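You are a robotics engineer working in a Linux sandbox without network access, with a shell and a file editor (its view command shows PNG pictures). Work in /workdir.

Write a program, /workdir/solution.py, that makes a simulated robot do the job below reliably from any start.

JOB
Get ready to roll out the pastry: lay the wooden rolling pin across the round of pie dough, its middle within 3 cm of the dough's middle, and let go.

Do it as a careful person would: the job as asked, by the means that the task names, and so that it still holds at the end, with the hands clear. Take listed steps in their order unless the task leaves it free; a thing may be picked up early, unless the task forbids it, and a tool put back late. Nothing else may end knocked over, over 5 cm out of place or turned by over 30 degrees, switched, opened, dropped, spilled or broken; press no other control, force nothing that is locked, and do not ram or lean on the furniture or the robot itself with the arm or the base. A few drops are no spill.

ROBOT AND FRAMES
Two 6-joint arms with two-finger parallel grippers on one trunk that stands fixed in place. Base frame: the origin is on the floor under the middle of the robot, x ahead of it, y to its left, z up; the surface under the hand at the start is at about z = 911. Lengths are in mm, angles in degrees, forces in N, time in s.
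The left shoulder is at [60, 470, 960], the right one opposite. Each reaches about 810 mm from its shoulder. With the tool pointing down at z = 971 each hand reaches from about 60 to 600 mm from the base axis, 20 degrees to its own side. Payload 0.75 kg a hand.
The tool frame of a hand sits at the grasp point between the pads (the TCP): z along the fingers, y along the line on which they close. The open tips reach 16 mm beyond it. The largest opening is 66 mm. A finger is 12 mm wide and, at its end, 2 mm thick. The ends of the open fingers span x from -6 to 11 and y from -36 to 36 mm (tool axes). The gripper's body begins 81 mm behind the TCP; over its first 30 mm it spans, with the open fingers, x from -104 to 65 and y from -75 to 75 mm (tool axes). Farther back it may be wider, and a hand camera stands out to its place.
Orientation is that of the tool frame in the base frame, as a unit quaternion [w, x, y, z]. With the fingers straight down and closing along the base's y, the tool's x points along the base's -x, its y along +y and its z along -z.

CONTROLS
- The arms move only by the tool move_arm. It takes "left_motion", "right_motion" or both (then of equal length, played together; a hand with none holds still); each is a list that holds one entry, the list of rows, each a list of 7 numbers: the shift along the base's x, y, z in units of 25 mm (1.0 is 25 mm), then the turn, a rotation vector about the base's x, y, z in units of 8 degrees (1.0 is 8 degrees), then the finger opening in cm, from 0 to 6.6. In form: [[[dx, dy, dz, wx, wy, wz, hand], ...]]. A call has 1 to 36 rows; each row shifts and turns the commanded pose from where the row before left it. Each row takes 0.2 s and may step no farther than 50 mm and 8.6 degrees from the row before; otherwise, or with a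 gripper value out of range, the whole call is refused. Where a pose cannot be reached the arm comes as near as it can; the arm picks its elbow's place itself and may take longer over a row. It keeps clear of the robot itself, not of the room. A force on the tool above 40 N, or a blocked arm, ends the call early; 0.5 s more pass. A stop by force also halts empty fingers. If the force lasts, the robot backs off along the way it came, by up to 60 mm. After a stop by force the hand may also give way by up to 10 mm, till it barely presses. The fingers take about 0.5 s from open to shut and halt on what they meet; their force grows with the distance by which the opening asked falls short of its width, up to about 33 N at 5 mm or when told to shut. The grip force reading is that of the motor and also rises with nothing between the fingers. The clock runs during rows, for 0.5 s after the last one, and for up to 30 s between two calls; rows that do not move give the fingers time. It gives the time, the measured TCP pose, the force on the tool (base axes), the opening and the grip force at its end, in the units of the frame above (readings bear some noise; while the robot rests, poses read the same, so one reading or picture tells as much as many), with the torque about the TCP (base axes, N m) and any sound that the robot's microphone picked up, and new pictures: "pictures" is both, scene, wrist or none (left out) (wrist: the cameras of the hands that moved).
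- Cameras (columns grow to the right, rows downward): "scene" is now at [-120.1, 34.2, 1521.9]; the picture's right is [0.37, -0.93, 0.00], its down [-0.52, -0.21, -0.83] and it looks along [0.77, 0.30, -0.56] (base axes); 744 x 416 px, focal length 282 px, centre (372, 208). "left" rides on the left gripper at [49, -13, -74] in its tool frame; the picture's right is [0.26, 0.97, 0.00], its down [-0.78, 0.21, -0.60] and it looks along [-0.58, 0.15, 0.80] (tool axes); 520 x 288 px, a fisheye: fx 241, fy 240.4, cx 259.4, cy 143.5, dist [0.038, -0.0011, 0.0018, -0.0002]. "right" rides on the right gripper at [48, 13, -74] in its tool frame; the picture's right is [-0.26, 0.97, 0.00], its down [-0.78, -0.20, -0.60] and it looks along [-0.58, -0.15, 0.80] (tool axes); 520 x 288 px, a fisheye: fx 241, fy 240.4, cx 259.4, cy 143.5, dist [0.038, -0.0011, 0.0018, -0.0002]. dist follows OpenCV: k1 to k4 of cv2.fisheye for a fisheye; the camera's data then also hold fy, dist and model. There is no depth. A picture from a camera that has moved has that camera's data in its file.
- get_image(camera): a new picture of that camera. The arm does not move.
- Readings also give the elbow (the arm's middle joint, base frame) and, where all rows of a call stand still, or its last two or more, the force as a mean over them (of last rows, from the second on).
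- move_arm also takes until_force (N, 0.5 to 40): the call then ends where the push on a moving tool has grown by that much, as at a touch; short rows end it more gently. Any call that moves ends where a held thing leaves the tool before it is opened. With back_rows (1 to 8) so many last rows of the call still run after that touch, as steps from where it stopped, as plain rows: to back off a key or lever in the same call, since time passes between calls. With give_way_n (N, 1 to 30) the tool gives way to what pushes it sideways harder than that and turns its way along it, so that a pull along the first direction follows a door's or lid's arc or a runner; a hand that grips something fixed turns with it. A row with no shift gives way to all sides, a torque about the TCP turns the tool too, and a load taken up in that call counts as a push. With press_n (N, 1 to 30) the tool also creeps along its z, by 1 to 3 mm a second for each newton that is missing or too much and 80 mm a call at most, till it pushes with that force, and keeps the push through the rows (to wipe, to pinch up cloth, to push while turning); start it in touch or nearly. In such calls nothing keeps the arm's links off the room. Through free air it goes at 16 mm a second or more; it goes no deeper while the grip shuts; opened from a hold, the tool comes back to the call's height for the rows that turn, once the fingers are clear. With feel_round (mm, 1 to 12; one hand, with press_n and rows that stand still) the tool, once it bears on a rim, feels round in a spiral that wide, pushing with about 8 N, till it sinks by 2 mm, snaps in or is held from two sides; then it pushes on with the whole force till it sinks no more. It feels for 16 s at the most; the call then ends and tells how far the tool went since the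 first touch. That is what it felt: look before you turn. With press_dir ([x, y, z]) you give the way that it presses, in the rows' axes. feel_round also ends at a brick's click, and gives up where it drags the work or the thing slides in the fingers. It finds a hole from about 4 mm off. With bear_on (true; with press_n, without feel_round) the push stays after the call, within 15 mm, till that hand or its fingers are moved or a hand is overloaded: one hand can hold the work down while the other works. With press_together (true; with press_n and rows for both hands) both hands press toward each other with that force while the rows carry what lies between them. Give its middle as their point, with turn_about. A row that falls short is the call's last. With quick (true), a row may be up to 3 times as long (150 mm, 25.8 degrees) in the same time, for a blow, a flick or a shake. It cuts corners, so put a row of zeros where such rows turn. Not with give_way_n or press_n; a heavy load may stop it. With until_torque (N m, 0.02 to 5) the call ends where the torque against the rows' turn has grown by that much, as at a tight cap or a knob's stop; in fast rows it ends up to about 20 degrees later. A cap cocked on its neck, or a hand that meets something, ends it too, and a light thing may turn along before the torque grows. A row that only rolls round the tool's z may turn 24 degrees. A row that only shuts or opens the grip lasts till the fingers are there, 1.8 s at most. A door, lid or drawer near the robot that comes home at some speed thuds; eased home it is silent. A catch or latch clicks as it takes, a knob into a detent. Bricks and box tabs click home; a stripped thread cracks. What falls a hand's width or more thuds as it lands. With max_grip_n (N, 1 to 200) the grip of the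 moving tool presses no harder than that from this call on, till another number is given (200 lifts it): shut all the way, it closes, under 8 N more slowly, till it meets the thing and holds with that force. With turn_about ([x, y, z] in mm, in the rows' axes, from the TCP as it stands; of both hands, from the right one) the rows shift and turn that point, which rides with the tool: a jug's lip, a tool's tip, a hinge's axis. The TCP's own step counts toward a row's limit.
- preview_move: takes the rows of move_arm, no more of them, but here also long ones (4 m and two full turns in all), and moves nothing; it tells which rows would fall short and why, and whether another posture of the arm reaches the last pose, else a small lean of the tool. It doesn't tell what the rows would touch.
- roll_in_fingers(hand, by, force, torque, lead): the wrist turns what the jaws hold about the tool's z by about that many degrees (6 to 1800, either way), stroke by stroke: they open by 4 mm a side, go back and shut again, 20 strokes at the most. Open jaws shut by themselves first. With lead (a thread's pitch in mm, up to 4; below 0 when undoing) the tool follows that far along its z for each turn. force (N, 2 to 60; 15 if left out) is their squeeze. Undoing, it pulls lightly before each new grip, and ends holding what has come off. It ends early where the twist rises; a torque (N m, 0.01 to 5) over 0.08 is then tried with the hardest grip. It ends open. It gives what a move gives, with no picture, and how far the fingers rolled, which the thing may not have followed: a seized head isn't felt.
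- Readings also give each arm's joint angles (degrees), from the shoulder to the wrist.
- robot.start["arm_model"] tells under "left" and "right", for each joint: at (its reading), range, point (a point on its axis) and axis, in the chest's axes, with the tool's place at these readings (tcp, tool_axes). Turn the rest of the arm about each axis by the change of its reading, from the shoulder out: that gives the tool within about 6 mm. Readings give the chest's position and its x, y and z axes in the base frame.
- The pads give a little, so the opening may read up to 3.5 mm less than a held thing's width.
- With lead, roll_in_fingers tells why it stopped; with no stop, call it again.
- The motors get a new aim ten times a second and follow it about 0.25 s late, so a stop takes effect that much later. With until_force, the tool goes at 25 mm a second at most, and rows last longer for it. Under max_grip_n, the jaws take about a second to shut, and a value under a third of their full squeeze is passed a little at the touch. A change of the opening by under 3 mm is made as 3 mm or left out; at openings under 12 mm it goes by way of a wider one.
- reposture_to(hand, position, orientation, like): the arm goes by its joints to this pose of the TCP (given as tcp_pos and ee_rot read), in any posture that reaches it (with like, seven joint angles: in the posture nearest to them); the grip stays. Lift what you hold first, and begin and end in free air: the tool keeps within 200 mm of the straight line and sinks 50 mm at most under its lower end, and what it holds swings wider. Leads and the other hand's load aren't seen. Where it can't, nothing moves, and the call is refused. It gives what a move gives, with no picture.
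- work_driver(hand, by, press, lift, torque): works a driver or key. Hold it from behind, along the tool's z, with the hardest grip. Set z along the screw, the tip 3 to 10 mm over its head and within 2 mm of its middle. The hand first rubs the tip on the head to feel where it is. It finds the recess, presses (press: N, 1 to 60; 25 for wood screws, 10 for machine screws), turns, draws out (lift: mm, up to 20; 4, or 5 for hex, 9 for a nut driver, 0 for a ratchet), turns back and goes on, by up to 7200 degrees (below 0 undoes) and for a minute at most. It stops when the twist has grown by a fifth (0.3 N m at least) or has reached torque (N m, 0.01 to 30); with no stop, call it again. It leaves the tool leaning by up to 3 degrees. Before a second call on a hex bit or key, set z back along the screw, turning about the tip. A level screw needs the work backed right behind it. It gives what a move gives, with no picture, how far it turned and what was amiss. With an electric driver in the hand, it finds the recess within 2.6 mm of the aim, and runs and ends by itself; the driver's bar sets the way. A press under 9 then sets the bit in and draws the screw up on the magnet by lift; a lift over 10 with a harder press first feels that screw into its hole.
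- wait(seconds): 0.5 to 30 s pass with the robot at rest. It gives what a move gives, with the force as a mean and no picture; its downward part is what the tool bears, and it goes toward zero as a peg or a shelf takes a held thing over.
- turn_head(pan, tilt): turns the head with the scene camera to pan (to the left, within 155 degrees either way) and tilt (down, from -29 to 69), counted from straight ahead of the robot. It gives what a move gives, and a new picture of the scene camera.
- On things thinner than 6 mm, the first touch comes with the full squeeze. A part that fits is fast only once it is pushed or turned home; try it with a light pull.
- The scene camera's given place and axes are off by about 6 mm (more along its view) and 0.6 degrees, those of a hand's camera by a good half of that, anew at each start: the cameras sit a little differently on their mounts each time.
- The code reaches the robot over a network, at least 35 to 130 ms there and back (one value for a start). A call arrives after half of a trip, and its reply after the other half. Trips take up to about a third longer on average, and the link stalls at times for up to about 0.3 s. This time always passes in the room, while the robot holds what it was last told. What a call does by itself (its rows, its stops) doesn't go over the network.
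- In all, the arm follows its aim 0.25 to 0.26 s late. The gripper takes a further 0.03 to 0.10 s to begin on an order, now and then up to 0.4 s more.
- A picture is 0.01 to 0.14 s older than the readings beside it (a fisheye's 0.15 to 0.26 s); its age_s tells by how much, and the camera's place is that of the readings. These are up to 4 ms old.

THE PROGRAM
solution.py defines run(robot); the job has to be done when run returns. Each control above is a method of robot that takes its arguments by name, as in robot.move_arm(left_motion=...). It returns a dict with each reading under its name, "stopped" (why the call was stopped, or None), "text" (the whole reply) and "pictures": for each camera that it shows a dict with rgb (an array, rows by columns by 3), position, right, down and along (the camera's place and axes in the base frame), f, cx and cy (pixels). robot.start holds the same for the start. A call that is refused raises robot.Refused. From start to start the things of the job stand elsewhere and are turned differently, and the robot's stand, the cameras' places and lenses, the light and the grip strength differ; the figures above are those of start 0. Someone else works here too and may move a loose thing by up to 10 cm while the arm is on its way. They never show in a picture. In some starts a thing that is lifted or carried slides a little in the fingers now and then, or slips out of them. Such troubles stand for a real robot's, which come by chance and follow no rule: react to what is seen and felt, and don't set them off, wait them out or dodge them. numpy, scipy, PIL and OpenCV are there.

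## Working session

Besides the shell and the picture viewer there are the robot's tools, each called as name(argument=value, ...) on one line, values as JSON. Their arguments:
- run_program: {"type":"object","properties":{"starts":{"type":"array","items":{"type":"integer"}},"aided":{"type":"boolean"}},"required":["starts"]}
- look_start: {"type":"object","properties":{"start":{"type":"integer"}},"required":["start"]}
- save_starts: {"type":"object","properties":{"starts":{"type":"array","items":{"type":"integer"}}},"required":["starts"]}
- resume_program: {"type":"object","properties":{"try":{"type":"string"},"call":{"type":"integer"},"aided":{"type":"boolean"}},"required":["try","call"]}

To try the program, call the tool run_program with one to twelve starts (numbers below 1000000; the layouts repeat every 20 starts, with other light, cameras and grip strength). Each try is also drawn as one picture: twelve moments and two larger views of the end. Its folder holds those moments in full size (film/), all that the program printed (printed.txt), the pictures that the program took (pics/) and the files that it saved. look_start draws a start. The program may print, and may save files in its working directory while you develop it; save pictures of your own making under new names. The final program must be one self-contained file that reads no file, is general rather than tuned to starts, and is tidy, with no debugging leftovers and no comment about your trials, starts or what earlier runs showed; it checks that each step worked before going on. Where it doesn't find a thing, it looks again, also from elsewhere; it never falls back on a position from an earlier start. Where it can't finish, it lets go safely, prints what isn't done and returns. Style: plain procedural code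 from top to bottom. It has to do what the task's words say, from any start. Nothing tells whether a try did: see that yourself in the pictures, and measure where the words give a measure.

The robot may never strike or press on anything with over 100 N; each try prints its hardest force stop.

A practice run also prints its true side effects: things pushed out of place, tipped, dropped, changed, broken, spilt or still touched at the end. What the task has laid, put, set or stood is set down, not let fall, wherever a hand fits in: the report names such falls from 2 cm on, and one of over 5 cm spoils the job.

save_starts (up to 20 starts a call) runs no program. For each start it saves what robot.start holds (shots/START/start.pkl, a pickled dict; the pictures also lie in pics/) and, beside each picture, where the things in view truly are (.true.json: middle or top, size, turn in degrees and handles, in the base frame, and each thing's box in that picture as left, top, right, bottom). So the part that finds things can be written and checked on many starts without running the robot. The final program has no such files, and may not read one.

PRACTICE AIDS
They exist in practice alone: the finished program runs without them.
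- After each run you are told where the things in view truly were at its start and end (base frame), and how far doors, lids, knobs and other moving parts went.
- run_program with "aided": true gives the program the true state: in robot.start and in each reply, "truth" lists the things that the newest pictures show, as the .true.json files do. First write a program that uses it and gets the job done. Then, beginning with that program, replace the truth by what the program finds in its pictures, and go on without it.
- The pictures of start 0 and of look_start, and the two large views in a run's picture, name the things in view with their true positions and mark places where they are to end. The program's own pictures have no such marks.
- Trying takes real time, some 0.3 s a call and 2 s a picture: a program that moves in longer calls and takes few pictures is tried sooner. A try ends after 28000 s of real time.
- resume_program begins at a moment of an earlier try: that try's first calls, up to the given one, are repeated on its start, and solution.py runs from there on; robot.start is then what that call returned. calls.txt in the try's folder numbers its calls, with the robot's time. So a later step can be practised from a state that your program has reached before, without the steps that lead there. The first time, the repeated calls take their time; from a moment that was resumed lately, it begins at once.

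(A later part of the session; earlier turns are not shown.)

run_program(starts=[4400,5401,6402,7403,8404,9405,10406,11407,12408,13409])

```text
start 4400: the program ran to its end; ended at 58 s after 35 calls; force stops 0; side effects: none; picture: runs/023_start4400/film.png
truly, at the start (base frame, mm): rolling pin middle [406.0, 145.0, 931.0], turned -90.0 degrees; pie dough middle [577.0, 127.0, 918.0]; baking unit top drawer middle [481.0, 240.0, 744.0], slid to 0.0 (shut 0.0, open 420.0); cherry pie middle [579.0, 570.0, 939.0], turned -90.0 degrees; white pie dish middle [579.0, 570.0, 932.0], turned -90.0 degrees; oven mode dial middle [224.0, -362.0, 817.0], turned to 0.0 degrees (shut 0.0, open 270.0)
truly, at the end (base frame, mm): rolling pin middle [582.0, 122.0, 944.0], turned -105.0 degrees; pie dough middle [578.0, 127.0, 918.0]; front left hob knob middle [388.0, -428.0, 924.0], turned to 0.0 degrees (shut 0.0, open 180.0); back left hob knob middle [388.0, -518.0, 924.0], turned to 0.0 degrees (shut 0.0, open 180.0); back right hob knob middle [388.0, -608.0, 924.0], turned to 0.0 degrees (shut 0.0, open 180.0); front right hob knob middle [388.0, -698.0, 924.0], turned to 0.0 degrees (shut 0.0, open 180.0); cherry pie middle [579.0, 570.0, 939.0], turned -90.0 degrees; oven mode dial middle [224.0, -362.0, 817.0], turned to 0.0 degrees (shut 0.0, open 270.0); white pie dish middle [579.0, 570.0, 932.0], turned -90.0 degrees; hob grate middle [623.0, -384.0, 931.0], turned -90.0 degrees; oven temperature dial middle [224.0, -702.0, 817.0], turned to 0.0 degrees (shut 0.0, open 260.0)
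truly, parts that move: baking unit top drawer slides from 0 (shut) to 420 (open) mm: 0 at the start, 0 to 0 on the way, 0 at the end; oven mode dial turns from 0 (shut) to 270 (open) degrees: 0 at the start, 0 to 0 on the way, 0 at the end; front left hob knob turns from 0 (shut) to 180 (open) degrees: 0 at the start, 0 to 0 on the way, 0 at the end; back left hob knob turns from 0 (shut) to 180 (open) degrees: 0 at the start, 0 to 0 on the way, 0 at the end; back right hob knob turns from 0 (shut) to 180 (open) degrees: 0 at the start, 0 to 0 on the way, 0 at the end; front right hob knob turns from 0 (shut) to 180 (open) degrees: 0 at the start, 0 to 0 on the way, 0 at the end; oven temperature dial turns from 0 (shut) to 260 (open) degrees: 0 at the start, 0 to 0 on the way, 0 at the end; baking unit middle drawer slides from 0 (shut) to 420 (open) mm: 0 at the start, 0 to 0 on the way, 0 at the end
The pin lies across the dough, 9 mm from its middle.

start 5401: the program ran to its end; ended at 4 s after 2 calls; force stops 0; side effects: none; picture: runs/023_start5401/film.png
truly, at the start (base frame, mm): rolling pin middle [391.0, -6.0, 931.0], turned -90.0 degrees; pie dough middle [669.0, -50.0, 918.0]; baking unit top drawer middle [481.0, 140.0, 744.0], slid to 0.0 (shut 0.0, open 420.0)
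truly, at the end (base frame, mm): rolling pin middle [391.0, -6.0, 931.0], turned -90.0 degrees; pie dough middle [669.0, -50.0, 918.0]; front left hob knob middle [388.0, -528.0, 924.0], turned to 0.0 degrees (shut 0.0, open 180.0); back left hob knob middle [388.0, -618.0, 924.0], turned to 0.0 degrees (shut 0.0, open 180.0); back right hob knob middle [388.0, -708.0, 924.0], turned to 0.0 degrees (shut 0.0, open 180.0); cherry pie middle [575.0, 470.0, 939.0], turned -90.0 degrees; oven mode dial middle [224.0, -462.0, 817.0], turned to 0.0 degrees (shut 0.0, open 270.0); white pie dish middle [575.0, 470.0, 932.0], turned -90.0 degrees; hob grate middle [623.0, -484.0, 931.0], turned -90.0 degrees; front right hob knob middle [388.0, -798.0, 924.0], turned to 0.0 degrees (shut 0.0, open 180.0); pastry strip middle [476.0, 797.0, 916.0]
truly, parts that move: baking unit top drawer slides from 0 (shut) to 420 (open) mm: 0 at the start, 0 to 0 on the way, 0 at the end; front left hob knob turns from 0 (shut) to 180 (open) degrees: 0 at the start, 0 to 0 on the way, 0 at the end; back left hob knob turns from 0 (shut) to 180 (open) degrees: 0 at the start, 0 to 0 on the way, 0 at the end; back right hob knob turns from 0 (shut) to 180 (open) degrees: 0 at the start, 0 to 0 on the way, 0 at the end; oven mode dial turns from 0 (shut) to 270 (open) degrees: 0 at the start, 0 to 0 on the way, 0 at the end; front right hob knob turns from 0 (shut) to 180 (open) degrees: 0 at the start, 0 to 0 on the way, 0 at the end
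Not done: the pin lies 280 mm from the dough's middle; the arms cannot reach both the pin and the dough

start 6402: the program ran to its end; ended at 54 s after 37 calls; force stops 0; side effects: none; picture: runs/023_start6402/film.png
truly, at the start (base frame, mm): rolling pin middle [419.0, 81.0, 931.0], turned -90.0 degrees; pie dough middle [580.0, 181.0, 918.0]; cherry pie middle [485.0, 509.0, 939.0], turned -90.0 degrees; white pie dish middle [485.0, 509.0, 932.0], turned -90.0 degrees; oven mode dial middle [274.0, -362.0, 817.0], turned to 0.0 degrees (shut 0.0, open 270.0); baking unit top drawer middle [531.0, 240.0, 744.0], slid to 0.0 (shut 0.0, open 420.0); front left hob knob middle [438.0, -428.0, 924.0], turned to 0.0 degrees (shut 0.0, open 180.0)
truly, at the end (base frame, mm): rolling pin middle [590.0, 187.0, 944.0], turned -42.0 degrees; pie dough middle [580.0, 182.0, 918.0]; back left hob knob middle [438.0, -518.0, 924.0], turned to 0.0 degrees (shut 0.0, open 180.0); front left hob knob middle [438.0, -428.0, 924.0], turned to 0.0 degrees (shut 0.0, open 180.0); cherry pie middle [485.0, 509.0, 939.0], turned -90.0 degrees; back right hob knob middle [438.0, -608.0, 924.0], turned to 0.0 degrees (shut 0.0, open 180.0); white pie dish middle [485.0, 509.0, 932.0], turned -90.0 degrees; front right hob knob middle [438.0, -698.0, 924.0], turned to 0.0 degrees (shut 0.0, open 180.0); oven mode dial middle [274.0, -362.0, 817.0], turned to 0.0 degrees (shut 0.0, open 270.0); oven temperature dial middle [274.0, -702.0, 817.0], turned to 0.0 degrees (shut 0.0, open 260.0); hob grate middle [674.0, -384.0, 931.0], turned -90.0 degrees
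truly, parts that move: oven mode dial turns from 0 (shut) to 270 (open) degrees: 0 at the start, 0 to 0 on the way, 0 at the end; baking unit top drawer slides from 0 (shut) to 420 (open) mm: 0 at the start, 0 to 0 on the way, 0 at the end; front left hob knob turns from 0 (shut) to 180 (open) degrees: 0 at the start, 0 to 0 on the way, 0 at the end; back left hob knob turns from 0 (shut) to 180 (open) degrees: 0 at the start, 0 to 0 on the way, 0 at the end; back right hob knob turns from 0 (shut) to 180 (open) degrees: 0 at the start, 0 to 0 on the way, 0 at the end; front right hob knob turns from 0 (shut) to 180 (open) degrees: 0 at the start, 0 to 0 on the way, 0 at the end; oven temperature dial turns from 0 (shut) to 260 (open) degrees: 0 at the start, 0 to 0 on the way, 0 at the end
The pin lies across the dough, 13 mm from its middle.

start 7403: the program ran to its end; ended at 58 s after 36 calls; force stops 0; side effects: none; picture: runs/023_start7403/film.png
truly, at the start (base frame, mm): rolling pin middle [294.0, 49.0, 931.0], turned -90.0 degrees; pie dough middle [443.0, 77.0, 918.0]; oven mode dial middle [224.0, -362.0, 817.0], turned to 0.0 degrees (shut 0.0, open 270.0); front left hob knob middle [388.0, -428.0, 924.0], turned to 0.0 degrees (shut 0.0, open 180.0); baking unit top drawer middle [481.0, 240.0, 744.0], slid to 0.0 (shut 0.0, open 420.0); cherry pie middle [354.0, 570.0, 939.0], turned -90.0 degrees; white pie dish middle [354.0, 570.0, 932.0], turned -90.0 degrees
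truly, at the end (base frame, mm): rolling pin middle [448.0, 79.0, 945.0], turned -116.0 degrees; pie dough middle [443.0, 77.0, 918.0]; front left hob knob middle [388.0, -428.0, 924.0], turned to 0.0 degrees (shut 0.0, open 180.0); back left hob knob middle [388.0, -518.0, 924.0], turned to 0.0 degrees (shut 0.0, open 180.0); cherry pie middle [354.0, 570.0, 939.0], turned -90.0 degrees; white pie dish middle [354.0, 570.0, 932.0], turned -90.0 degrees; back right hob knob middle [388.0, -608.0, 924.0], turned to 0.0 degrees (shut 0.0, open 180.0); front right hob knob middle [388.0, -698.0, 924.0], turned to 0.0 degrees (shut 0.0, open 180.0); oven mode dial middle [224.0, -362.0, 817.0], turned to 0.0 degrees (shut 0.0, open 270.0); flour bowl middle [599.0, 530.0, 944.0], turned -90.0 degrees; hob grate middle [624.0, -384.0, 931.0], turned -90.0 degrees; egg wash ramekin middle [559.0, 675.0, 933.0], turned -90.0 degrees; oven temperature dial middle [224.0, -702.0, 817.0], turned to 0.0 degrees (shut 0.0, open 260.0)
truly, parts that move: oven mode dial turns from 0 (shut) to 270 (open) degrees: 0 at the start, 0 to 0 on the way, 0 at the end; front left hob knob turns from 0 (shut) to 180 (open) degrees: 0 at the start, 0 to 0 on the way, 0 at the end; baking unit top drawer slides from 0 (shut) to 420 (open) mm: 0 at the start, 0 to 0 on the way, 0 at the end; back left hob knob turns from 0 (shut) to 180 (open) degrees: 0 at the start, 0 to 0 on the way, 0 at the end; back right hob knob turns from 0 (shut) to 180 (open) degrees: 0 at the start, 0 to 0 on the way, 0 at the end; front right hob knob turns from 0 (shut) to 180 (open) degrees: 0 at the start, 0 to 0 on the way, 0 at the end; oven temperature dial turns from 0 (shut) to 260 (open) degrees: 0 at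 the start, 0 to 0 on the way, 0 at the end
The pin lies across the dough, 10 mm from its middle.

start 8404: the program ran to its end; ended at 51 s after 32 calls; force stops 0; side effects: none; picture: runs/023_start8404/film.png
truly, at the start (base frame, mm): rolling pin middle [342.0, 82.0, 931.0], turned -90.0 degrees; pie dough middle [494.0, 89.0, 918.0]; cherry pie middle [435.0, 515.0, 939.0], turned -90.0 degrees; white pie dish middle [435.0, 515.0, 932.0], turned -90.0 degrees; front left hob knob middle [388.0, -428.0, 924.0], turned to 0.0 degrees (shut 0.0, open 180.0); oven mode dial middle [224.0, -362.0, 817.0], turned to 0.0 degrees (shut 0.0, open 270.0); baking unit top drawer middle [481.0, 240.0, 744.0], slid to 0.0 (shut 0.0, open 420.0)
truly, at the end (base frame, mm): rolling pin middle [496.0, 89.0, 945.0], turned -98.0 degrees; pie dough middle [494.0, 89.0, 918.0]; front left hob knob middle [388.0, -428.0, 924.0], turned to 0.0 degrees (shut 0.0, open 180.0); back left hob knob middle [388.0, -518.0, 924.0], turned to 0.0 degrees (shut 0.0, open 180.0); cherry pie middle [435.0, 515.0, 939.0], turned -90.0 degrees; white pie dish middle [435.0, 515.0, 932.0], turned -90.0 degrees; back right hob knob middle [388.0, -608.0, 924.0], turned to 0.0 degrees (shut 0.0, open 180.0); front right hob knob middle [388.0, -698.0, 924.0], turned to 0.0 degrees (shut 0.0, open 180.0); oven mode dial middle [224.0, -362.0, 817.0], turned to 0.0 degrees (shut 0.0, open 270.0); hob grate middle [623.0, -384.0, 931.0], turned -90.0 degrees; oven temperature dial middle [224.0, -702.0, 817.0], turned to 0.0 degrees (shut 0.0, open 260.0); flour bowl middle [680.0, 475.0, 944.0], turned -90.0 degrees; egg wash ramekin middle [640.0, 620.0, 933.0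], turned -90.0 degrees
truly, parts that move: front left hob knob turns from 0 (shut) to 180 (open) degrees: 0 at the start, 0 to 0 on the way, 0 at the end; oven mode dial turns from 0 (shut) to 270 (open) degrees: 0 at the start, 0 to 0 on the way, 0 at the end; baking unit top drawer slides from 0 (shut) to 420 (open) mm: 0 at the start, 0 to 0 on the way, 0 at the end; back left hob knob turns from 0 (shut) to 180 (open) degrees: 0 at the start, 0 to 0 on the way, 0 at the end; back right hob knob turns from 0 (shut) to 180 (open) degrees: 0 at the start, 0 to 0 on the way, 0 at the end; front right hob knob turns from 0 (shut) to 180 (open) degrees: 0 at the start, 0 to 0 on the way, 0 at the end; oven temperature dial turns from 0 (shut) to 260 (open) degrees: 0 at the start, 0 to 0 on the way, 0 at the end
The pin lies across the dough, 7 mm from its middle.

start 9405: the program ran to its end; ended at 55 s after 37 calls; force stops 0; side effects: none; picture: runs/023_start9405/film.png
truly, at the start (base frame, mm): rolling pin middle [431.0, 60.0, 931.0], turned -90.0 degrees; pie dough middle [594.0, 193.0, 918.0]; cherry pie middle [483.0, 520.0, 939.0], turned -90.0 degrees; white pie dish middle [483.0, 520.0, 932.0], turned -90.0 degrees; baking unit top drawer middle [481.0, 190.0, 744.0], slid to 0.0 (shut 0.0, open 420.0)
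truly, at the end (base frame, mm): rolling pin middle [600.0, 198.0, 944.0], turned -42.0 degrees; pie dough middle [594.0, 193.0, 918.0]; front left hob knob middle [388.0, -478.0, 924.0], turned to 0.0 degrees (shut 0.0, open 180.0); back left hob knob middle [388.0, -568.0, 924.0], turned to 0.0 degrees (shut 0.0, open 180.0); cherry pie middle [483.0, 520.0, 939.0], turned -90.0 degrees; back right hob knob middle [388.0, -658.0, 924.0], turned to 0.0 degrees (shut 0.0, open 180.0); white pie dish middle [483.0, 520.0, 932.0], turned -90.0 degrees; oven mode dial middle [224.0, -412.0, 817.0], turned to 0.0 degrees (shut 0.0, open 270.0); front right hob knob middle [388.0, -748.0, 924.0], turned to 0.0 degrees (shut 0.0, open 180.0); hob grate middle [623.0, -434.0, 931.0], turned -90.0 degrees
truly, parts that move: baking unit top drawer slides from 0 (shut) to 420 (open) mm: 0 at the start, 0 to 0 on the way, 0 at the end; front left hob knob turns from 0 (shut) to 180 (open) degrees: 0 at the start, 0 to 0 on the way, 0 at the end; back left hob knob turns from 0 (shut) to 180 (open) degrees: 0 at the start, 0 to 0 on the way, 0 at the end; back right hob knob turns from 0 (shut) to 180 (open) degrees: 0 at the start, 0 to 0 on the way, 0 at the end; oven mode dial turns from 0 (shut) to 270 (open) degrees: 0 at the start, 0 to 0 on the way, 0 at the end; front right hob knob turns from 0 (shut) to 180 (open) degrees: 0 at the start, 0 to 0 on the way, 0 at the end
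The pin lies across the dough, 13 mm from its middle.

start 10406: the program ran to its end; ended at 49 s after 32 calls; force stops 0; side effects: none; picture: runs/023_start10406/film.png
truly, at the start (base frame, mm): rolling pin middle [333.0, 53.0, 931.0], turned -90.0 degrees; pie dough middle [554.0, 19.0, 918.0]; cherry pie middle [386.0, 470.0, 939.0], turned -90.0 degrees; white pie dish middle [386.0, 470.0, 932.0], turned -90.0 degrees; baking unit top drawer middle [481.0, 140.0, 744.0], slid to 0.0 (shut 0.0, open 420.0)
truly, at the end (base frame, mm): rolling pin middle [560.0, 17.0, 944.0], turned -92.0 degrees; pie dough middle [554.0, 19.0, 918.0]; cherry pie middle [386.0, 470.0, 939.0], turned -90.0 degrees; white pie dish middle [386.0, 470.0, 932.0], turned -90.0 degrees; front left hob knob middle [388.0, -528.0, 924.0], turned to 0.0 degrees (shut 0.0, open 180.0); back left hob knob middle [388.0, -618.0, 924.0], turned to 0.0 degrees (shut 0.0, open 180.0); back right hob knob middle [388.0, -708.0, 924.0], turned to 0.0 degrees (shut 0.0, open 180.0); oven mode dial middle [224.0, -462.0, 817.0], turned to 0.0 degrees (shut 0.0, open 270.0); hob grate middle [624.0, -484.0, 931.0], turned -90.0 degrees; egg wash ramekin middle [591.0, 575.0, 933.0], turned -90.0 degrees; flour bowl middle [631.0, 430.0, 944.0], turned -90.0 degrees; pastry strip middle [286.0, 797.0, 916.0]; pastry strip middle [333.0, 796.0, 916.0]; front right hob knob middle [388.0, -798.0, 924.0], turned to 0.0 degrees (shut 0.0, open 180.0); pastry strip middle [377.0, 800.0, 916.0]; pastry strip middle [426.0, 797.0, 916.0]
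truly, parts that move: baking unit top drawer slides from 0 (shut) to 420 (open) mm: 0 at the start, 0 to 0 on the way, 0 at the end; front left hob knob turns from 0 (shut) to 180 (open) degrees: 0 at the start, 0 to 0 on the way, 0 at the end; back left hob knob turns from 0 (shut) to 180 (open) degrees: 0 at the start, 0 to 0 on the way, 0 at the end; back right hob knob turns from 0 (shut) to 180 (open) degrees: 0 at the start, 0 to 0 on the way, 0 at the end; oven mode dial turns from 0 (shut) to 270 (open) degrees: 0 at the start, 0 to 0 on the way, 0 at the end; front right hob knob turns from 0 (shut) to 180 (open) degrees: 0 at the start, 0 to 0 on the way, 0 at the end
The pin lies across the dough, 7 mm from its middle.

start 11407: the program ran to its end; ended at 63 s after 39 calls; force stops 0; side effects: none; picture: runs/023_start11407/film.png
truly, at the start (base frame, mm): rolling pin middle [300.0, 161.0, 931.0], turned -90.0 degrees; pie dough middle [599.0, 116.0, 918.0]; back right hob knob middle [388.0, -508.0, 924.0], turned to 0.0 degrees (shut 0.0, open 180.0); back left hob knob middle [388.0, -418.0, 924.0], turned to 0.0 degrees (shut 0.0, open 180.0); front right hob knob middle [388.0, -598.0, 924.0], turned to 0.0 degrees (shut 0.0, open 180.0); front left hob knob middle [388.0, -328.0, 924.0], turned to 0.0 degrees (shut 0.0, open 180.0); oven temperature dial middle [224.0, -602.0, 817.0], turned to 0.0 degrees (shut 0.0, open 260.0); oven mode dial middle [224.0, -262.0, 817.0], turned to 0.0 degrees (shut 0.0, open 270.0); hob grate middle [624.0, -642.0, 931.0], turned -90.0 degrees; hob grate middle [624.0, -284.0, 931.0], turned -90.0 degrees
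truly, at the end (base frame, mm): rolling pin middle [603.0, 111.0, 940.0], turned -132.0 degrees; pie dough middle [598.0, 117.0, 918.0]; back right hob knob middle [388.0, -508.0, 924.0], turned to 0.0 degrees (shut 0.0, open 180.0); back left hob knob middle [388.0, -418.0, 924.0], turned to 0.0 degrees (shut 0.0, open 180.0); front right hob knob middle [388.0, -598.0, 924.0], turned to 0.0 degrees (shut 0.0, open 180.0); front left hob knob middle [388.0, -328.0, 924.0], turned to 0.0 degrees (shut 0.0, open 180.0); cherry pie middle [435.0, 631.0, 939.0], turned -90.0 degrees; white pie dish middle [435.0, 631.0, 932.0], turned -90.0 degrees; oven temperature dial middle [224.0, -602.0, 817.0], turned to 0.0 degrees (shut 0.0, open 260.0); oven mode dial middle [224.0, -262.0, 817.0], turned to 0.0 degrees (shut 0.0, open 270.0); hob grate middle [624.0, -642.0, 931.0], turned -90.0 degrees; hob grate middle [624.0, -284.0, 931.0], turned -90.0 degrees
truly, parts that move: back right hob knob turns from 0 (shut) to 180 (open) degrees: 0 at the start, 0 to 0 on the way, 0 at the end; back left hob knob turns from 0 (shut) to 180 (open) degrees: 0 at the start, 0 to 0 on the way, 0 at the end; front right hob knob turns from 0 (shut) to 180 (open) degrees: 0 at the start, 0 to 0 on the way, 0 at the end; front left hob knob turns from 0 (shut) to 180 (open) degrees: 0 at the start, 0 to 0 on the way, 0 at the end; oven temperature dial turns from 0 (shut) to 260 (open) degrees: 0 at the start, 0 to 0 on the way, 0 at the end; oven mode dial turns from 0 (shut) to 270 (open) degrees: 0 at the start, 0 to 0 on the way, 0 at the end; baking unit top drawer slides from 0 (shut) to 420 (open) mm: 0 at the start, 0 to 0 on the way, 0 at the end
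The pin lies across the dough, 8 mm from its middle.

start 12408: the program ran to its end; ended at 54 s after 34 calls; force stops 0; side effects: none; picture: runs/023_start12408/film.png
truly, at the start (base frame, mm): rolling pin middle [425.0, 84.0, 931.0], turned -90.0 degrees; pie dough middle [587.0, 179.0, 918.0]; oven mode dial middle [224.0, -362.0, 817.0], turned to 0.0 degrees (shut 0.0, open 270.0); front left hob knob middle [388.0, -428.0, 924.0], turned to 0.0 degrees (shut 0.0, open 180.0); baking unit top drawer middle [481.0, 240.0, 744.0], slid to 0.0 (shut 0.0, open 420.0)
truly, at the end (base frame, mm): rolling pin middle [593.0, 187.0, 944.0], turned -106.0 degrees; pie dough middle [587.0, 179.0, 918.0]; back left hob knob middle [388.0, -518.0, 924.0], turned to 0.0 degrees (shut 0.0, open 180.0); front left hob knob middle [388.0, -428.0, 924.0], turned to 0.0 degrees (shut 0.0, open 180.0); back right hob knob middle [388.0, -608.0, 924.0], turned to 0.0 degrees (shut 0.0, open 180.0); cherry pie middle [486.0, 570.0, 939.0], turned -90.0 degrees; white pie dish middle [486.0, 570.0, 932.0], turned -90.0 degrees; front right hob knob middle [388.0, -698.0, 924.0], turned to 0.0 degrees (shut 0.0, open 180.0); oven mode dial middle [224.0, -362.0, 817.0], turned to 0.0 degrees (shut 0.0, open 270.0); hob grate middle [624.0, -384.0, 931.0], turned -90.0 degrees; oven temperature dial middle [224.0, -702.0, 817.0], turned to 0.0 degrees (shut 0.0, open 260.0)
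truly, parts that move: oven mode dial turns from 0 (shut) to 270 (open) degrees: 0 at the start, 0 to 0 on the way, 0 at the end; front left hob knob turns from 0 (shut) to 180 (open) degrees: 0 at the start, 0 to 0 on the way, 0 at the end; baking unit top drawer slides from 0 (shut) to 420 (open) mm: 0 at the start, 0 to 0 on the way, 0 at the end; back left hob knob turns from 0 (shut) to 180 (open) degrees: 0 at the start, 0 to 0 on the way, 0 at the end; back right hob knob turns from 0 (shut) to 180 (open) degrees: 0 at the start, 0 to 0 on the way, 0 at the end; front right hob knob turns from 0 (shut) to 180 (open) degrees: 0 at the start, 0 to 0 on the way, 0 at the end; oven temperature dial turns from 0 (shut) to 260 (open) degrees: 0 at the start, 0 to 0 on the way, 0 at the end; baking unit middle drawer slides from 0 (shut) to 420 (open) mm: 0 at the start, 0 to 0 on the way, 0 at the end
The pin lies across the dough, 11 mm from its middle.

start 13409: the program ran to its end; ended at 65 s after 37 calls; force stops 0; side effects: none; picture: runs/023_start13409/film.png
truly, at the start (base frame, mm): rolling pin middle [327.0, 148.0, 931.0], turned -90.0 degrees; pie dough middle [563.0, 89.0, 918.0]; front left hob knob middle [388.0, -378.0, 924.0], turned to 0.0 degrees (shut 0.0, open 180.0); oven mode dial middle [224.0, -312.0, 817.0], turned to 0.0 degrees (shut 0.0, open 270.0); baking unit top drawer middle [481.0, 290.0, 744.0], slid to 0.0 (shut 0.0, open 420.0); back left hob knob middle [388.0, -468.0, 924.0], turned to 0.0 degrees (shut 0.0, open 180.0)
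truly, at the end (base frame, mm): rolling pin middle [572.0, 94.0, 945.0], turned -125.0 degrees; pie dough middle [563.0, 88.0, 918.0]; back left hob knob middle [388.0, -468.0, 924.0], turned to 0.0 degrees (shut 0.0, open 180.0); back right hob knob middle [388.0, -558.0, 924.0], turned to 0.0 degrees (shut 0.0, open 180.0); front left hob knob middle [388.0, -378.0, 924.0], turned to 0.0 degrees (shut 0.0, open 180.0); cherry pie middle [377.0, 620.0, 939.0], turned -90.0 degrees; white pie dish middle [377.0, 620.0, 932.0], turned -90.0 degrees; front right hob knob middle [388.0, -648.0, 924.0], turned to 0.0 degrees (shut 0.0, open 180.0); oven mode dial middle [224.0, -312.0, 817.0], turned to 0.0 degrees (shut 0.0, open 270.0); oven temperature dial middle [224.0, -652.0, 817.0], turned to 0.0 degrees (shut 0.0, open 260.0); flour bowl middle [622.0, 580.0, 944.0], turned -90.0 degrees; hob grate middle [624.0, -334.0, 931.0], turned -90.0 degrees
truly, parts that move: front left hob knob turns from 0 (shut) to 180 (open) degrees: 0 at the start, 0 to 0 on the way, 0 at the end; oven mode dial turns from 0 (shut) to 270 (open) degrees: 0 at the start, 0 to 0 on the way, 0 at the end; baking unit top drawer slides from 0 (shut) to 420 (open) mm: 0 at the start, 0 to 0 on the way, 0 at the end; back left hob knob turns from 0 (shut) to 180 (open) degrees: 0 at the start, 0 to 0 on the way, 0 at the end; back right hob knob turns from 0 (shut) to 180 (open) degrees: 0 at the start, 0 to 0 on the way, 0 at the end; front right hob knob turns from 0 (shut) to 180 (open) degrees: 0 at the start, 0 to 0 on the way, 0 at the end; oven temperature dial turns from 0 (shut) to 260 (open) degrees: 0 at the start, 0 to 0 on the way, 0 at the end
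The pin lies across the dough, 16 mm from its middle.
```

```bash
cd /workdir && ls && cat mk.sh && cat p2_plan.py
```

```text
data.py
edit.py
ends.png
good_v1.py
good_v2.py
good_v3.py
jl.py
lib_exp.py
longer.png
mean_left.npy
mean_right.npy
mk.sh
ov.py
ov2.py
p1_old.py
p1_see.py
p1_see_v1.py
p2_plan.py
p3_act.py
p3_act_v1.py
p4_dev.py
pics
runs
sheet.py
shots
sm.py
solution.py
start0
t1.py
t10.py
t11.py
t12.py
t13.py
t14.py
t15.py
t16.py
t2.py
t20.py
t21.py
t22.py
t23.py
t24.py
t25.py
t26.py
t27.py
t28.py
t29.py
t3.py
t4.py
t5.py
t6.py
t7.py
t8.py
t9.py
tr.py
v202.png
v202w.png
v483.png
v49.png
x_fault.py
x_fault2.py
x_press.py
#!/bin/bash
cd /workdir
if [ "$1" = final ]; then cat p1_see.py p2_plan.py p3_act.py > solution.py; else cat p1_see.py p2_plan.py p3_act.py p4_dev.py $1 > solution.py; fi
python -c "import solution" && wc -l solution.py
# -------------------------------------------------------------- planning

def hand_pose(grip, pin):
    """Position and rotation of the tool for a grip on a pin. The grip tells
    the hand, its place along the pin, its lean towards its own end, and what
    its readings differ by. The pin's yaw and roll may be arrays."""
    frame = Rotation.from_euler("ZX", np.stack([pin["yaw"], pin["roll"]], axis=-1), degrees=True)
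    facing = 90 + 90 * SIDE[grip["hand"]]
    rotation = frame * Rotation.from_euler("ZY", [facing, 180 - grip["lean"]], degrees=True)
    rotation = rotation * grip["turn"]
    place = pin["centre"] + frame.apply([grip["along"], 0, 0]) + grip["shift"]
    return place - rotation.apply(PAD), rotation


def clearance_map(obstacles):
    return cv2.distanceTransform((~obstacles).astype(np.uint8), cv2.DIST_L2, 5) * CELL


def clearance(room, points):
    cells = [(points[..., 0] - MAP_X[0, 0]) / CELL, (points[..., 1] - MAP_Y[0, 0]) / CELL]
    return map_coordinates(room, cells, order=1, mode="nearest")


def pin_clearance(room, centre, yaw):
    """Free room around a level pin; takes arrays of centres and yaws."""
    along = np.linspace(-240, 240, 17)
    axis = np.stack([np.cos(np.radians(yaw)), np.sin(np.radians(yaw))], axis=-1)
    points = centre[..., None, :2] + along[:, None] * axis[..., None, :]
    return (clearance(room, points) - pin_radius(along)).min(axis=-1)


def excess(value, limit, unit):
    return (np.maximum(value - limit, 0) / unit) ** 2


def hand_cost(room, grip, pin):
    """Grows as the arm stretches out and as the hand comes near the dishes."""
    position, rotation = hand_pose(grip, pin)
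    wrist = position + rotation.apply(WRIST) + 35 * UP
    reach = np.linalg.norm(wrist - SHOULDER[grip["hand"]], axis=-1)
    cost = excess(reach, 525, 15) + np.where(reach > LONGEST_REACH, np.inf, 0)
    for corner in HAND_CORNERS:
        point = position + rotation.apply(corner)
        cost = cost + (point[..., 2] < DISHES_TOP_Z) * excess(-clearance(room, point), -20, 4)
    return cost


def laying_options(room, pin, dough, hands):
    """All the ways the pin could lie on the dough, and the cost of each."""
    turns, rolls = (a.ravel() for a in np.meshgrid(np.arange(-90, 91, 3.0), np.arange(-40, 41, 5.0)))
    yaws = np.clip(pin["yaw"] + turns, 15, 165)
    centre = np.array([*dough["centre"][:2], ON_DOUGH_Z])
    free = pin_clearance(room, centre, yaws)
    cost = ((yaws - pin["yaw"]) / 25) ** 2 + (rolls / (20 if hands == 2 else 12)) ** 2
    cost = cost + excess(-free, -45, 6) + np.where(free < 0, np.inf, 0)
    return {"centre": centre, "yaw": yaws, "pitch": 0.0, "roll": rolls}, cost


def plan_grips(room, pin, dough):
    """The grips, and the roll to take the pin with, that suit both the
    picking up and the laying down. None where the arms cannot do both."""
    best_cost, best = np.inf, None
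    for hands in (("left", "right"), ("left",), ("right",)):
        goals, goal_cost = laying_options(room, pin, dough, len(hands))
        places = (135, 165, 195) if len(hands) == 2 else (0,)
        choices = [[{"hand": hand, "along": place * SIDE[hand], "lean": lean,
                     "shift": np.zeros(3), "turn": Rotation.identity()}
                    for place in places for lean in (0, 10, 20, 28)] for hand in hands]
        laying = [np.array([hand_cost(room, grip, goals) + (grip["lean"] / 18) ** 2 for grip in grips])
                  for grips in choices]
        for roll in np.arange(-20, 21, 10.0):
            lying = dict(pin, yaw=np.array([pin["yaw"]]), roll=np.array([roll]))
            costs = [cost + np.array([hand_cost(room, grip, lying) for grip in grips])
                     for grips, cost in zip(choices, laying)]
            total = goal_cost + (roll / 4) ** 2 + 14 * (len(hands) == 1)
            total = total + sum(cost.min(axis=0) for cost in costs)
            goal = total.argmin()
            if total[goal] < best_cost:
                best_cost = total[goal]
                best = [grips[cost[:, goal].argmin()] for grips, cost in zip(choices, costs)], roll
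    return best


def plan_goal(room, grips, pin, dough):
    """How the held pin is best laid on the dough; None if these grips cannot."""
    goals, cost = laying_options(room, pin, dough, len(grips))
    cost = cost + sum(hand_cost(room, grip, goals) for grip in grips)
    best = cost.argmin()
    if np.isinf(cost[best]):
        return None
    return dict(goals, yaw=goals["yaw"][best], roll=goals["roll"][best])


def plan_path(room, pin, goal):
    """Poses on a bent way to above the goal that keeps the pin's ends off
    everything: low if there is such a way, else over the dishes."""
    first, last = (np.array([*p["centre"][:2], p["yaw"], p["roll"]]) for p in (pin, goal))
    aside = np.arange(-60, 61, 20)
    bends = np.array(list(itertools.product(aside, aside, np.arange(-21, 22, 7), [0])))
    share = np.linspace(0, 1, 25)[:, None]
    ways = first + (last - first) * share + 4 * share * (1 - share) * bends[:, None]
    free = pin_clearance(room, ways[..., :2], ways[..., 2])
    lengths = np.linalg.norm(np.diff(ways * [1, 1, 3, 3], axis=1), axis=2).cumsum(axis=1)
    best = (excess(-free, -45, 1).mean(axis=1) + lengths[:, -1]).argmin()
    low = free[best].min() > min(15, free[best, 0] - 3, free[best, -1] - 3)
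    height = CARRY_Z if low else DISHES_TOP_Z + 45
    stops = np.linspace(0, 24, 2 + int(lengths[best, -1] // 60)).round().astype(int)
    return [{"centre": np.array([x, y, height]), "yaw": yaw, "pitch": 0.0, "roll": roll}
            for x, y, yaw, roll in ways[best, stops]]
```

```bash
cd /workdir && cat p1_see.py
```

```text
"""Lay the rolling pin across the round of pie dough.

The head camera finds the pin, the dough and what stands around them. The pin
is taken near both ends where both arms reach, else by one hand at its balance
point, carried low, lowered till the dough bears it, let go and checked.
Lengths are in mm and angles in degrees, in the base frame.
"""
import itertools

import cv2
import numpy as np
from scipy.ndimage import gaussian_filter, gaussian_filter1d, map_coordinates
from scipy.optimize import least_squares
from scipy.spatial.transform import Rotation

# The things. A "pin" is a dict of its centre, its yaw (towards its left end)
# and its pitch; one that is held also has its roll about its own axis.
COUNTER_Z = 910.5
PIN_HALF = 250.0
PIN_RADIUS = 20.5
DOUGH_RADIUS = 60.0
DOUGH_Z = COUNTER_Z + 11.0
ON_COUNTER_Z = COUNTER_Z + PIN_RADIUS
ON_DOUGH_Z = ON_COUNTER_Z + 13.0
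CARRY_Z = ON_COUNTER_Z + 40.0
DISHES_TOP_Z = COUNTER_Z + 75.0

# The robot.
SIDE = {"left": 1, "right": -1}
SHOULDER = {hand: np.array([60.0, 470.0 * side, 960.0]) for hand, side in SIDE.items()}
WRIST = np.array([0.0, 0.0, -200.0])
LONGEST_REACH = 597.0
WIDE_OPEN = 66.0
PAD = np.array([2.5, 0.0, 3.5])
FINGER_OUTLINE = np.array([[-6, 0, -20], [1, 0, 16], [8.7, 2.1, 19.5], [20.8, 7.8, -20]])
HAND_CORNERS = [(0, -45, 0), (0, 45, 0), (0, -75, -81), (0, 75, -81), (65, 0, -74)]
UP = np.array([0.0, 0.0, 1.0])
POINTING_DOWN = Rotation.from_euler("y", 180, degrees=True)
PARKED = {hand: (np.array([300.0, 470.0 * side, 1158.0]), POINTING_DOWN) for hand, side in SIDE.items()}
HEAD_ANGLES = [(6, 45), (25, 40), (-15, 45), (6, 60)]

# The job.
ATTEMPTS = 6
TOLERANCE = 30.0
LET_GO_WITHIN = 15.0
LEAVE_WITHIN = 20.0

# The map of the counter.
CELL = 2.5
MAP_X, MAP_Y = np.meshgrid(np.arange(150, 1000, CELL), np.arange(-600, 750, CELL), indexing="ij")


# ---------------------------------------------------------------- seeing

def pin_radius(along):
    """The pin's radius at a distance from its middle: it tapers to the ends."""
    return PIN_RADIUS - 5.2 * np.minimum(np.abs(along) / PIN_HALF, 1) ** 2.7


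def pin_axis(pin):
    yaw, pitch = np.radians([pin["yaw"], pin["pitch"]])
    return np.array([np.cos(yaw) * np.cos(pitch), np.sin(yaw) * np.cos(pitch), np.sin(pitch)])


def at_height(pin, height):
    return dict(pin, centre=np.array([*pin["centre"][:2], height]))


def project(view, points):
    """Pixel (column, row) of each point."""
    axes = np.array([view["right"], view["down"], view["along"]])
    local = (points - view["position"]) @ axes.T
    if view.get("model") == "fisheye":
        aside = np.maximum(np.hypot(local[..., 0], local[..., 1]), 1e-6)
        angle = np.arctan2(aside, local[..., 2])
        scale = angle * np.polyval([*view["dist"][::-1], 1], angle ** 2) / aside
    else:
        scale = 1 / np.maximum(local[..., 2], 1.0)
    focal = [view["f"], view.get("fy", view["f"])]
    return local[..., :2] * scale[..., None] * focal + [view["cx"] - 0.5, view["cy"] - 0.5]


def sample(image, pixels):
    """The image's values at the pixels; zero outside it."""
    return map_coordinates(image, [pixels[..., 1], pixels[..., 0]], order=1)


def ramp(value, low, high):
    return np.clip((value - low) / (high - low), 0, 1)


def correlate(values, pattern):
    return cv2.filter2D(values.astype(float), -1, pattern, borderType=cv2.BORDER_CONSTANT)


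def map_points(height):
    return np.dstack([MAP_X, MAP_Y, np.full_like(MAP_X, height)])


def make_view(picture):
    """The picture with its lightness and tints, all relative to the bare counter."""
    rgb = cv2.GaussianBlur(picture["rgb"].astype(np.float32), (0, 0), 0.7) + 8
    pixels = project(picture, map_points(COUNTER_Z)[60:260:4, 160:400:4].reshape(-1, 3))
    counter = np.stack([sample(rgb[..., i], pixels) for i in range(3)], axis=1)
    counter = counter[counter[:, 1] > max(40, 0.5 * np.percentile(counter[:, 1], 95))]
    level = np.median(counter[:, 1]) if len(counter) else 180.0
    counter = counter[counter.max(axis=1) < 258]
    if len(counter) > 20:
        tint = counter[:, 0] / counter[:, 2]
        grey = counter[tint < np.percentile(tint, 30) + 0.08]
        cast = np.median(grey / grey[:, 1:2], axis=0)
        # A burnt-out channel is taken to be as bright as the brightest one.
        rgb = np.where(rgb > 256, (rgb / cast).max(axis=2, keepdims=True), rgb / cast)
    red = np.log(rgb[..., 0] / rgb[..., 1])
    yellow = np.log(rgb[..., 1] / rgb[..., 2])
    return dict(picture, red=red, yellow=yellow, warm=red + yellow, light=rgb[..., 1] / level)


def pin_strip(view, pin, along, across):
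    """Points in the plane through the pin's axis that faces the camera, and
    the camera's place along that axis and its distance from it."""
    axis = pin_axis(pin)
    to_camera = view["position"] - pin["centre"]
    sideways = np.cross(axis, to_camera)
    distance = np.linalg.norm(sideways)
    points = pin["centre"] + along[:, None, None] * axis + across[:, None] * sideways / distance
    return points, to_camera @ axis, distance


def pin_edges(view, pin, search):
    """Rays to the pin's two long edges, sought that far to each side of its axis."""
    along, across = np.arange(-235, 236, 5.0), np.arange(-search, search, 0.5)
    points, _, distance = pin_strip(view, pin, along, across)
    pixels = project(view, points)
    light = sample(view["light"], pixels)
    wood = np.minimum(sample(view["warm"], pixels), 2.5 * sample(view["yellow"], pixels))
    wood = np.clip(wood, 0, 0.45) * ramp(light, 0.1, 0.3)
    slope = gaussian_filter1d(wood, 2.0, axis=1, order=1)
    slope[gaussian_filter1d((light == 0) * 1.0, 2.0, axis=1) > 0.01] = 0
    step = np.cumsum(wood - 0.1, axis=1)
    width = across[None, :] - across[:, None]
    edges = []
    for row, radius in enumerate(pin_radius(along)):
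        expected = 2 * radius / np.sqrt(max(1 - (radius / distance) ** 2, 0.2))
        rise, fall = np.sqrt(np.maximum(slope[row], 0)), np.sqrt(np.maximum(-slope[row], 0))
        score = rise[:, None] * fall[None, :] * (step[row][None, :] - step[row][:, None])
        score[np.abs(width / expected - 1) > 0.3] = 0
        first, last = np.unravel_index(score.argmax(), score.shape)
        if score.max() > 0 and min(rise[first], fall[last]) ** 2 > 0.008:
            edges += [points[row, first], points[row, last]]
    rays = np.reshape(edges, (-1, 3)) - view["position"]
    return rays / np.linalg.norm(rays, axis=1, keepdims=True)


def shift_pin(pin, change):
    """The pin moved sideways and up, and turned in yaw and pitch."""
    sideways = np.cross(UP, pin_axis(pin))
    return dict(pin, centre=pin["centre"] + change[0] * sideways + change[1] * UP,
                yaw=pin["yaw"] + change[2], pitch=pin["pitch"] + change[3])


def ray_gaps(view, pin, rays):
    """How far each ray passes outside the pin, and at what distance from the camera."""
    axis = pin_axis(pin)
    to_camera = view["position"] - pin["centre"]
    slant = rays @ axis
    along = (to_camera @ axis - slant * (rays @ to_camera)) / (1 - slant ** 2)
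    along = np.clip(along, -PIN_HALF, PIN_HALF)
    nearest = along[..., None] * axis - to_camera
    gap = np.linalg.norm(np.cross(nearest, rays), axis=-1) - pin_radius(along)
    return gap, np.linalg.norm(nearest, axis=-1)


def edge_misfit(change, view, pin, rays, doubt):
    """Misfits in pixels; the guess counts as much as a short run of edge points."""
    gap, distance = ray_gaps(view, shift_pin(pin, change), rays)
    return np.r_[gap / distance * view["f"], np.tile(change / doubt, 40)]


def slide_to_ends(view, pin):
    """The pin slid along its axis to match those of its ends that can be seen."""
    along = np.arange(-400, 400.5, 1.0)
    points, foot, distance = pin_strip(view, pin, along, np.arange(-6, 7, 3.0))
    pixels = project(view, points)
    wood = 2 * ramp(sample(view["warm"], pixels), 0.08, 0.32) - 1
    # What is as dark as the arms counts neither for nor against the pin.
    dark = np.where(wood > 0, 0.3, 0.42)
    wood = (wood * ramp(sample(view["light"], pixels), dark, dark + 0.15)).mean(axis=1)
    wood[np.abs(along - foot) > 1.8 * distance] = 0
    perspective = distance / (distance + np.array([-11.0, 11.0]))
    low = min(foot + (-PIN_HALF - foot) * perspective)
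    high = max(foot + (PIN_HALF - foot) * perspective)
    slides = np.arange(-130, 130.1, 0.5)
    total = np.cumsum(wood)
    score = np.interp(high + slides, along + 0.5, total) - np.interp(low + slides, along + 0.5, total)
    best = (gaussian_filter1d(score, 4.0) - 0.08 * np.abs(slides)).argmax()
    return dict(pin, centre=pin["centre"] + slides[best] * pin_axis(pin))


def fit_pin(view, guess, doubt):
    """Fit the pin's shape to the picture, near a guess that may be off by
    doubt (sideways, height, yaw, pitch). None where no pin is there."""
    change = np.zeros(4)
    for search, tolerance in ((75, 3.0), (40, 1.0), (34, 0.7)):
        rays = pin_edges(view, shift_pin(guess, change), search)
        if len(rays) < 30:
            return None
        for loss in ("soft_l1", "cauchy"):
            fit = least_squares(edge_misfit, change, loss=loss, f_scale=tolerance,
                                args=(view, guess, rays, np.array(doubt)))
            change = fit.x
        pin = shift_pin(guess, change)
        slid = slide_to_ends(view, pin)
        guess = dict(guess, centre=guess["centre"] + slid["centre"] - pin["centre"])
    matched = np.abs(fit.fun[:len(rays)]) < 2.0
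    return slid if matched.sum() >= 30 and matched.mean() > 0.6 else None


def fit_pin_from_head(view, guess):
    """The head camera tells no height, so the guess's height and pitch are kept."""
    return fit_pin(view, guess, (60, 0.01, 20, 0.01))


def fit_pin_pitch(view, guess):
    """The pitch of a pin whose height and yaw are set by the hand that holds it."""
    seen = fit_pin(view, guess, (60, 0.01, 0.01, 20))
    return seen["pitch"] if seen else 0.0


def fit_pin_from_hand(view, guess):
    return fit_pin(view, guess, (30, 15, 8, 8))


def find_pin(view, height):
    """Search the whole counter for a long, narrow bar of the colour of wood."""
    pixels = project(view, map_points(height)[::2, ::2])
    red, yellow, light = (sample(view[name], pixels) for name in ("red", "yellow", "light"))
    wood = ramp(red, 0.04, 0.13) * ramp(yellow, 0.05, 0.14) * (red < 0.4) * (light > 0.3)
    x, y = np.mgrid[-54:55, -54:55] * 2 * CELL
    best_score, best = 0.3, None
    for yaw in np.arange(1.0, 180, 2):
        cos, sin = np.cos(np.radians(yaw)), np.sin(np.radians(yaw))
        within, across = np.abs(x * cos + y * sin) < PIN_HALF, np.abs(y * cos - x * sin)
        bar, flanks = within & (across < 20), within & (across > 35) & (across < 60)
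        score = correlate(wood, bar / bar.sum() - flanks / flanks.sum())
        if score.max() > best_score:
            row, column = np.unravel_index(score.argmax(), score.shape)
            centre = np.array([MAP_X[2 * row, 0], MAP_Y[0, 2 * column], height])
            best_score, best = score.max(), {"centre": centre, "yaw": yaw, "pitch": 0.0}
    return best and fit_pin_from_head(view, best)


def behind_pin(view, pin, points, margin):
    rays = points - view["position"]
    return ray_gaps(view, pin, rays / np.linalg.norm(rays, axis=-1, keepdims=True))[0] < margin


def dough_maps(view, pin):
    """Maps of what is as pale yellow as dough, and of what neither the pin
    nor the dark arms hide."""
    points = map_points(DOUGH_Z)
    pixels = project(view, points)
    red, yellow, light = (sample(view[name], pixels) for name in ("red", "yellow", "light"))
    arms = (light < np.where(yellow > 0.07, 0.45, 0.62)) & (red < 0.3)
    visible = ~arms & ~behind_pin(view, pin, points, 4)
    return ramp(yellow, 0.03, 0.11) * (red < 0.2) * visible, visible


def find_dough(view, pin):
    """The pale yellow disc with bare counter around it, or None: its middle,
    its shape, and a map of the other things of its colour."""
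    pale, visible = dough_maps(view, pin)
    radius = np.hypot(*np.mgrid[-36:37, -36:37]) * CELL
    disc = np.tanh((DOUGH_RADIUS - radius) / 8) * (radius < 88)
    inner, outer = np.maximum(disc, 0), np.minimum(disc, 0)
    filled = correlate(2 * pale - visible, inner / inner.sum())
    free = correlate(2 * pale - visible, outer / inner.sum())
    score = gaussian_filter(filled + free, 1.5) * (filled > 0.3) * (free > 0.3)
    row, column = np.unravel_index(score.argmax(), score.shape)
    if score[row, column] < 1.35:
        return None
    centre = map_points(DOUGH_Z)[row, column]
    shape = np.pad(pale, 36)[row:row + 73, column:column + 73] * (radius < 80)
    others = pale * (np.hypot(MAP_X - centre[0], MAP_Y - centre[1]) > 80)
    return {"centre": centre, "shape": shape, "others": others}


def follow_dough(view, pin, dough):
    """The dough, moved if its shape now fits clearly better somewhere near, or
    None if it is gone. This holds up where the pin hides most of it."""
    pale, visible = dough_maps(view, pin)
    shape = dough["shape"]
    match = correlate(2 * pale * (1 - dough["others"]), shape) - correlate(visible, shape ** 2)
    match /= (shape ** 2).sum()
    distance = np.hypot(MAP_X - dough["centre"][0], MAP_Y - dough["centre"][1])
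    score = match - np.interp(distance, [0, 5, 130, 300], [0, 0.04, 0.3, 0.7])
    best = np.unravel_index(score.argmax(), score.shape)
    return dict(dough, centre=map_points(DOUGH_Z)[best]) if match[best] > -0.1 else None


def grow(mask, distance):
    return cv2.distanceTransform((~mask).astype(np.uint8), cv2.DIST_L2, 5) * CELL <= distance


def without_specks(mask):
    return cv2.morphologyEx(mask.astype(np.uint8), cv2.MORPH_OPEN, np.ones((7, 7), np.uint8)) > 0


def find_obstacles(view, pin, dough):
    """Maps of the coloured things (the dishes) and the dark ones (the hob)."""
    points = map_points(COUNTER_Z + 40)
    pixels = project(view, points)
    red, warm, light = (gaussian_filter(sample(view[name], pixels), 1.5)
                        for name in ("red", "warm", "light"))
    other = ~behind_pin(view, pin, points, 10)
    other &= np.hypot(MAP_X - dough["centre"][0], MAP_Y - dough["centre"][1]) > DOUGH_RADIUS + 60
    pie_with_crust = grow(without_specks(other & (red > 0.4) & (MAP_X > 280)), 26)
    coloured = without_specks(other & (np.abs(warm) > 0.22) & (MAP_X > 300))
    dark = without_specks(other & (light < 0.4) & (MAP_X > 300))
    return pie_with_crust | coloured, dark


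def finger_contrast(view, position, rotation, opening, shifts):
    """How well the fingers' outline matches a step from dark to an even
    background, for each shift of it in the tool's axes."""
    image = cv2.GaussianBlur(np.log(view["rgb"].mean(axis=2) + 20), (0, 0), 1.2)
    contrast = np.zeros(len(shifts))
    for side in (-1, 1):
        corners = (FINGER_OUTLINE + [0, opening / 2, 0]) * [1, side, 1]
        for first, last, count in zip(corners, corners[1:], (12, 4, 12)):
            edge = np.linspace(first, last, 2 * count + 1)[1::2] + shifts[:, None]
            pixels = project(view, position + edge @ rotation.as_matrix().T)
            way = pixels[:, -1:] - pixels[:, :1]
            out = side * way[..., ::-1] * [1, -1] / np.linalg.norm(way, axis=-1, keepdims=True)
            inside, outside, beyond = (sample(image, pixels + far * out) for far in (-2, 2, 16))
            match = np.tanh(4 * (outside - inside)) - np.tanh(4 * np.maximum(beyond - outside, 0))
            contrast += match.sum(axis=1)
    return contrast


def camera_mount_error(view, position, rotation, opening):
    """How far a hand camera sits from its given place (tool axes), told by
    where the open fingers appear in its picture."""
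    grid = np.array(list(itertools.product(range(-7, 8), repeat=3)))
    shift = np.zeros(3)
    for spacing in (1.5, 0.3):
        shifts = shift + spacing * grid
        score = finger_contrast(view, position, rotation, opening, shifts)
        shift = shifts[(score - 0.05 * (shifts ** 2).sum(axis=1)).argmax()]
    return -shift
```

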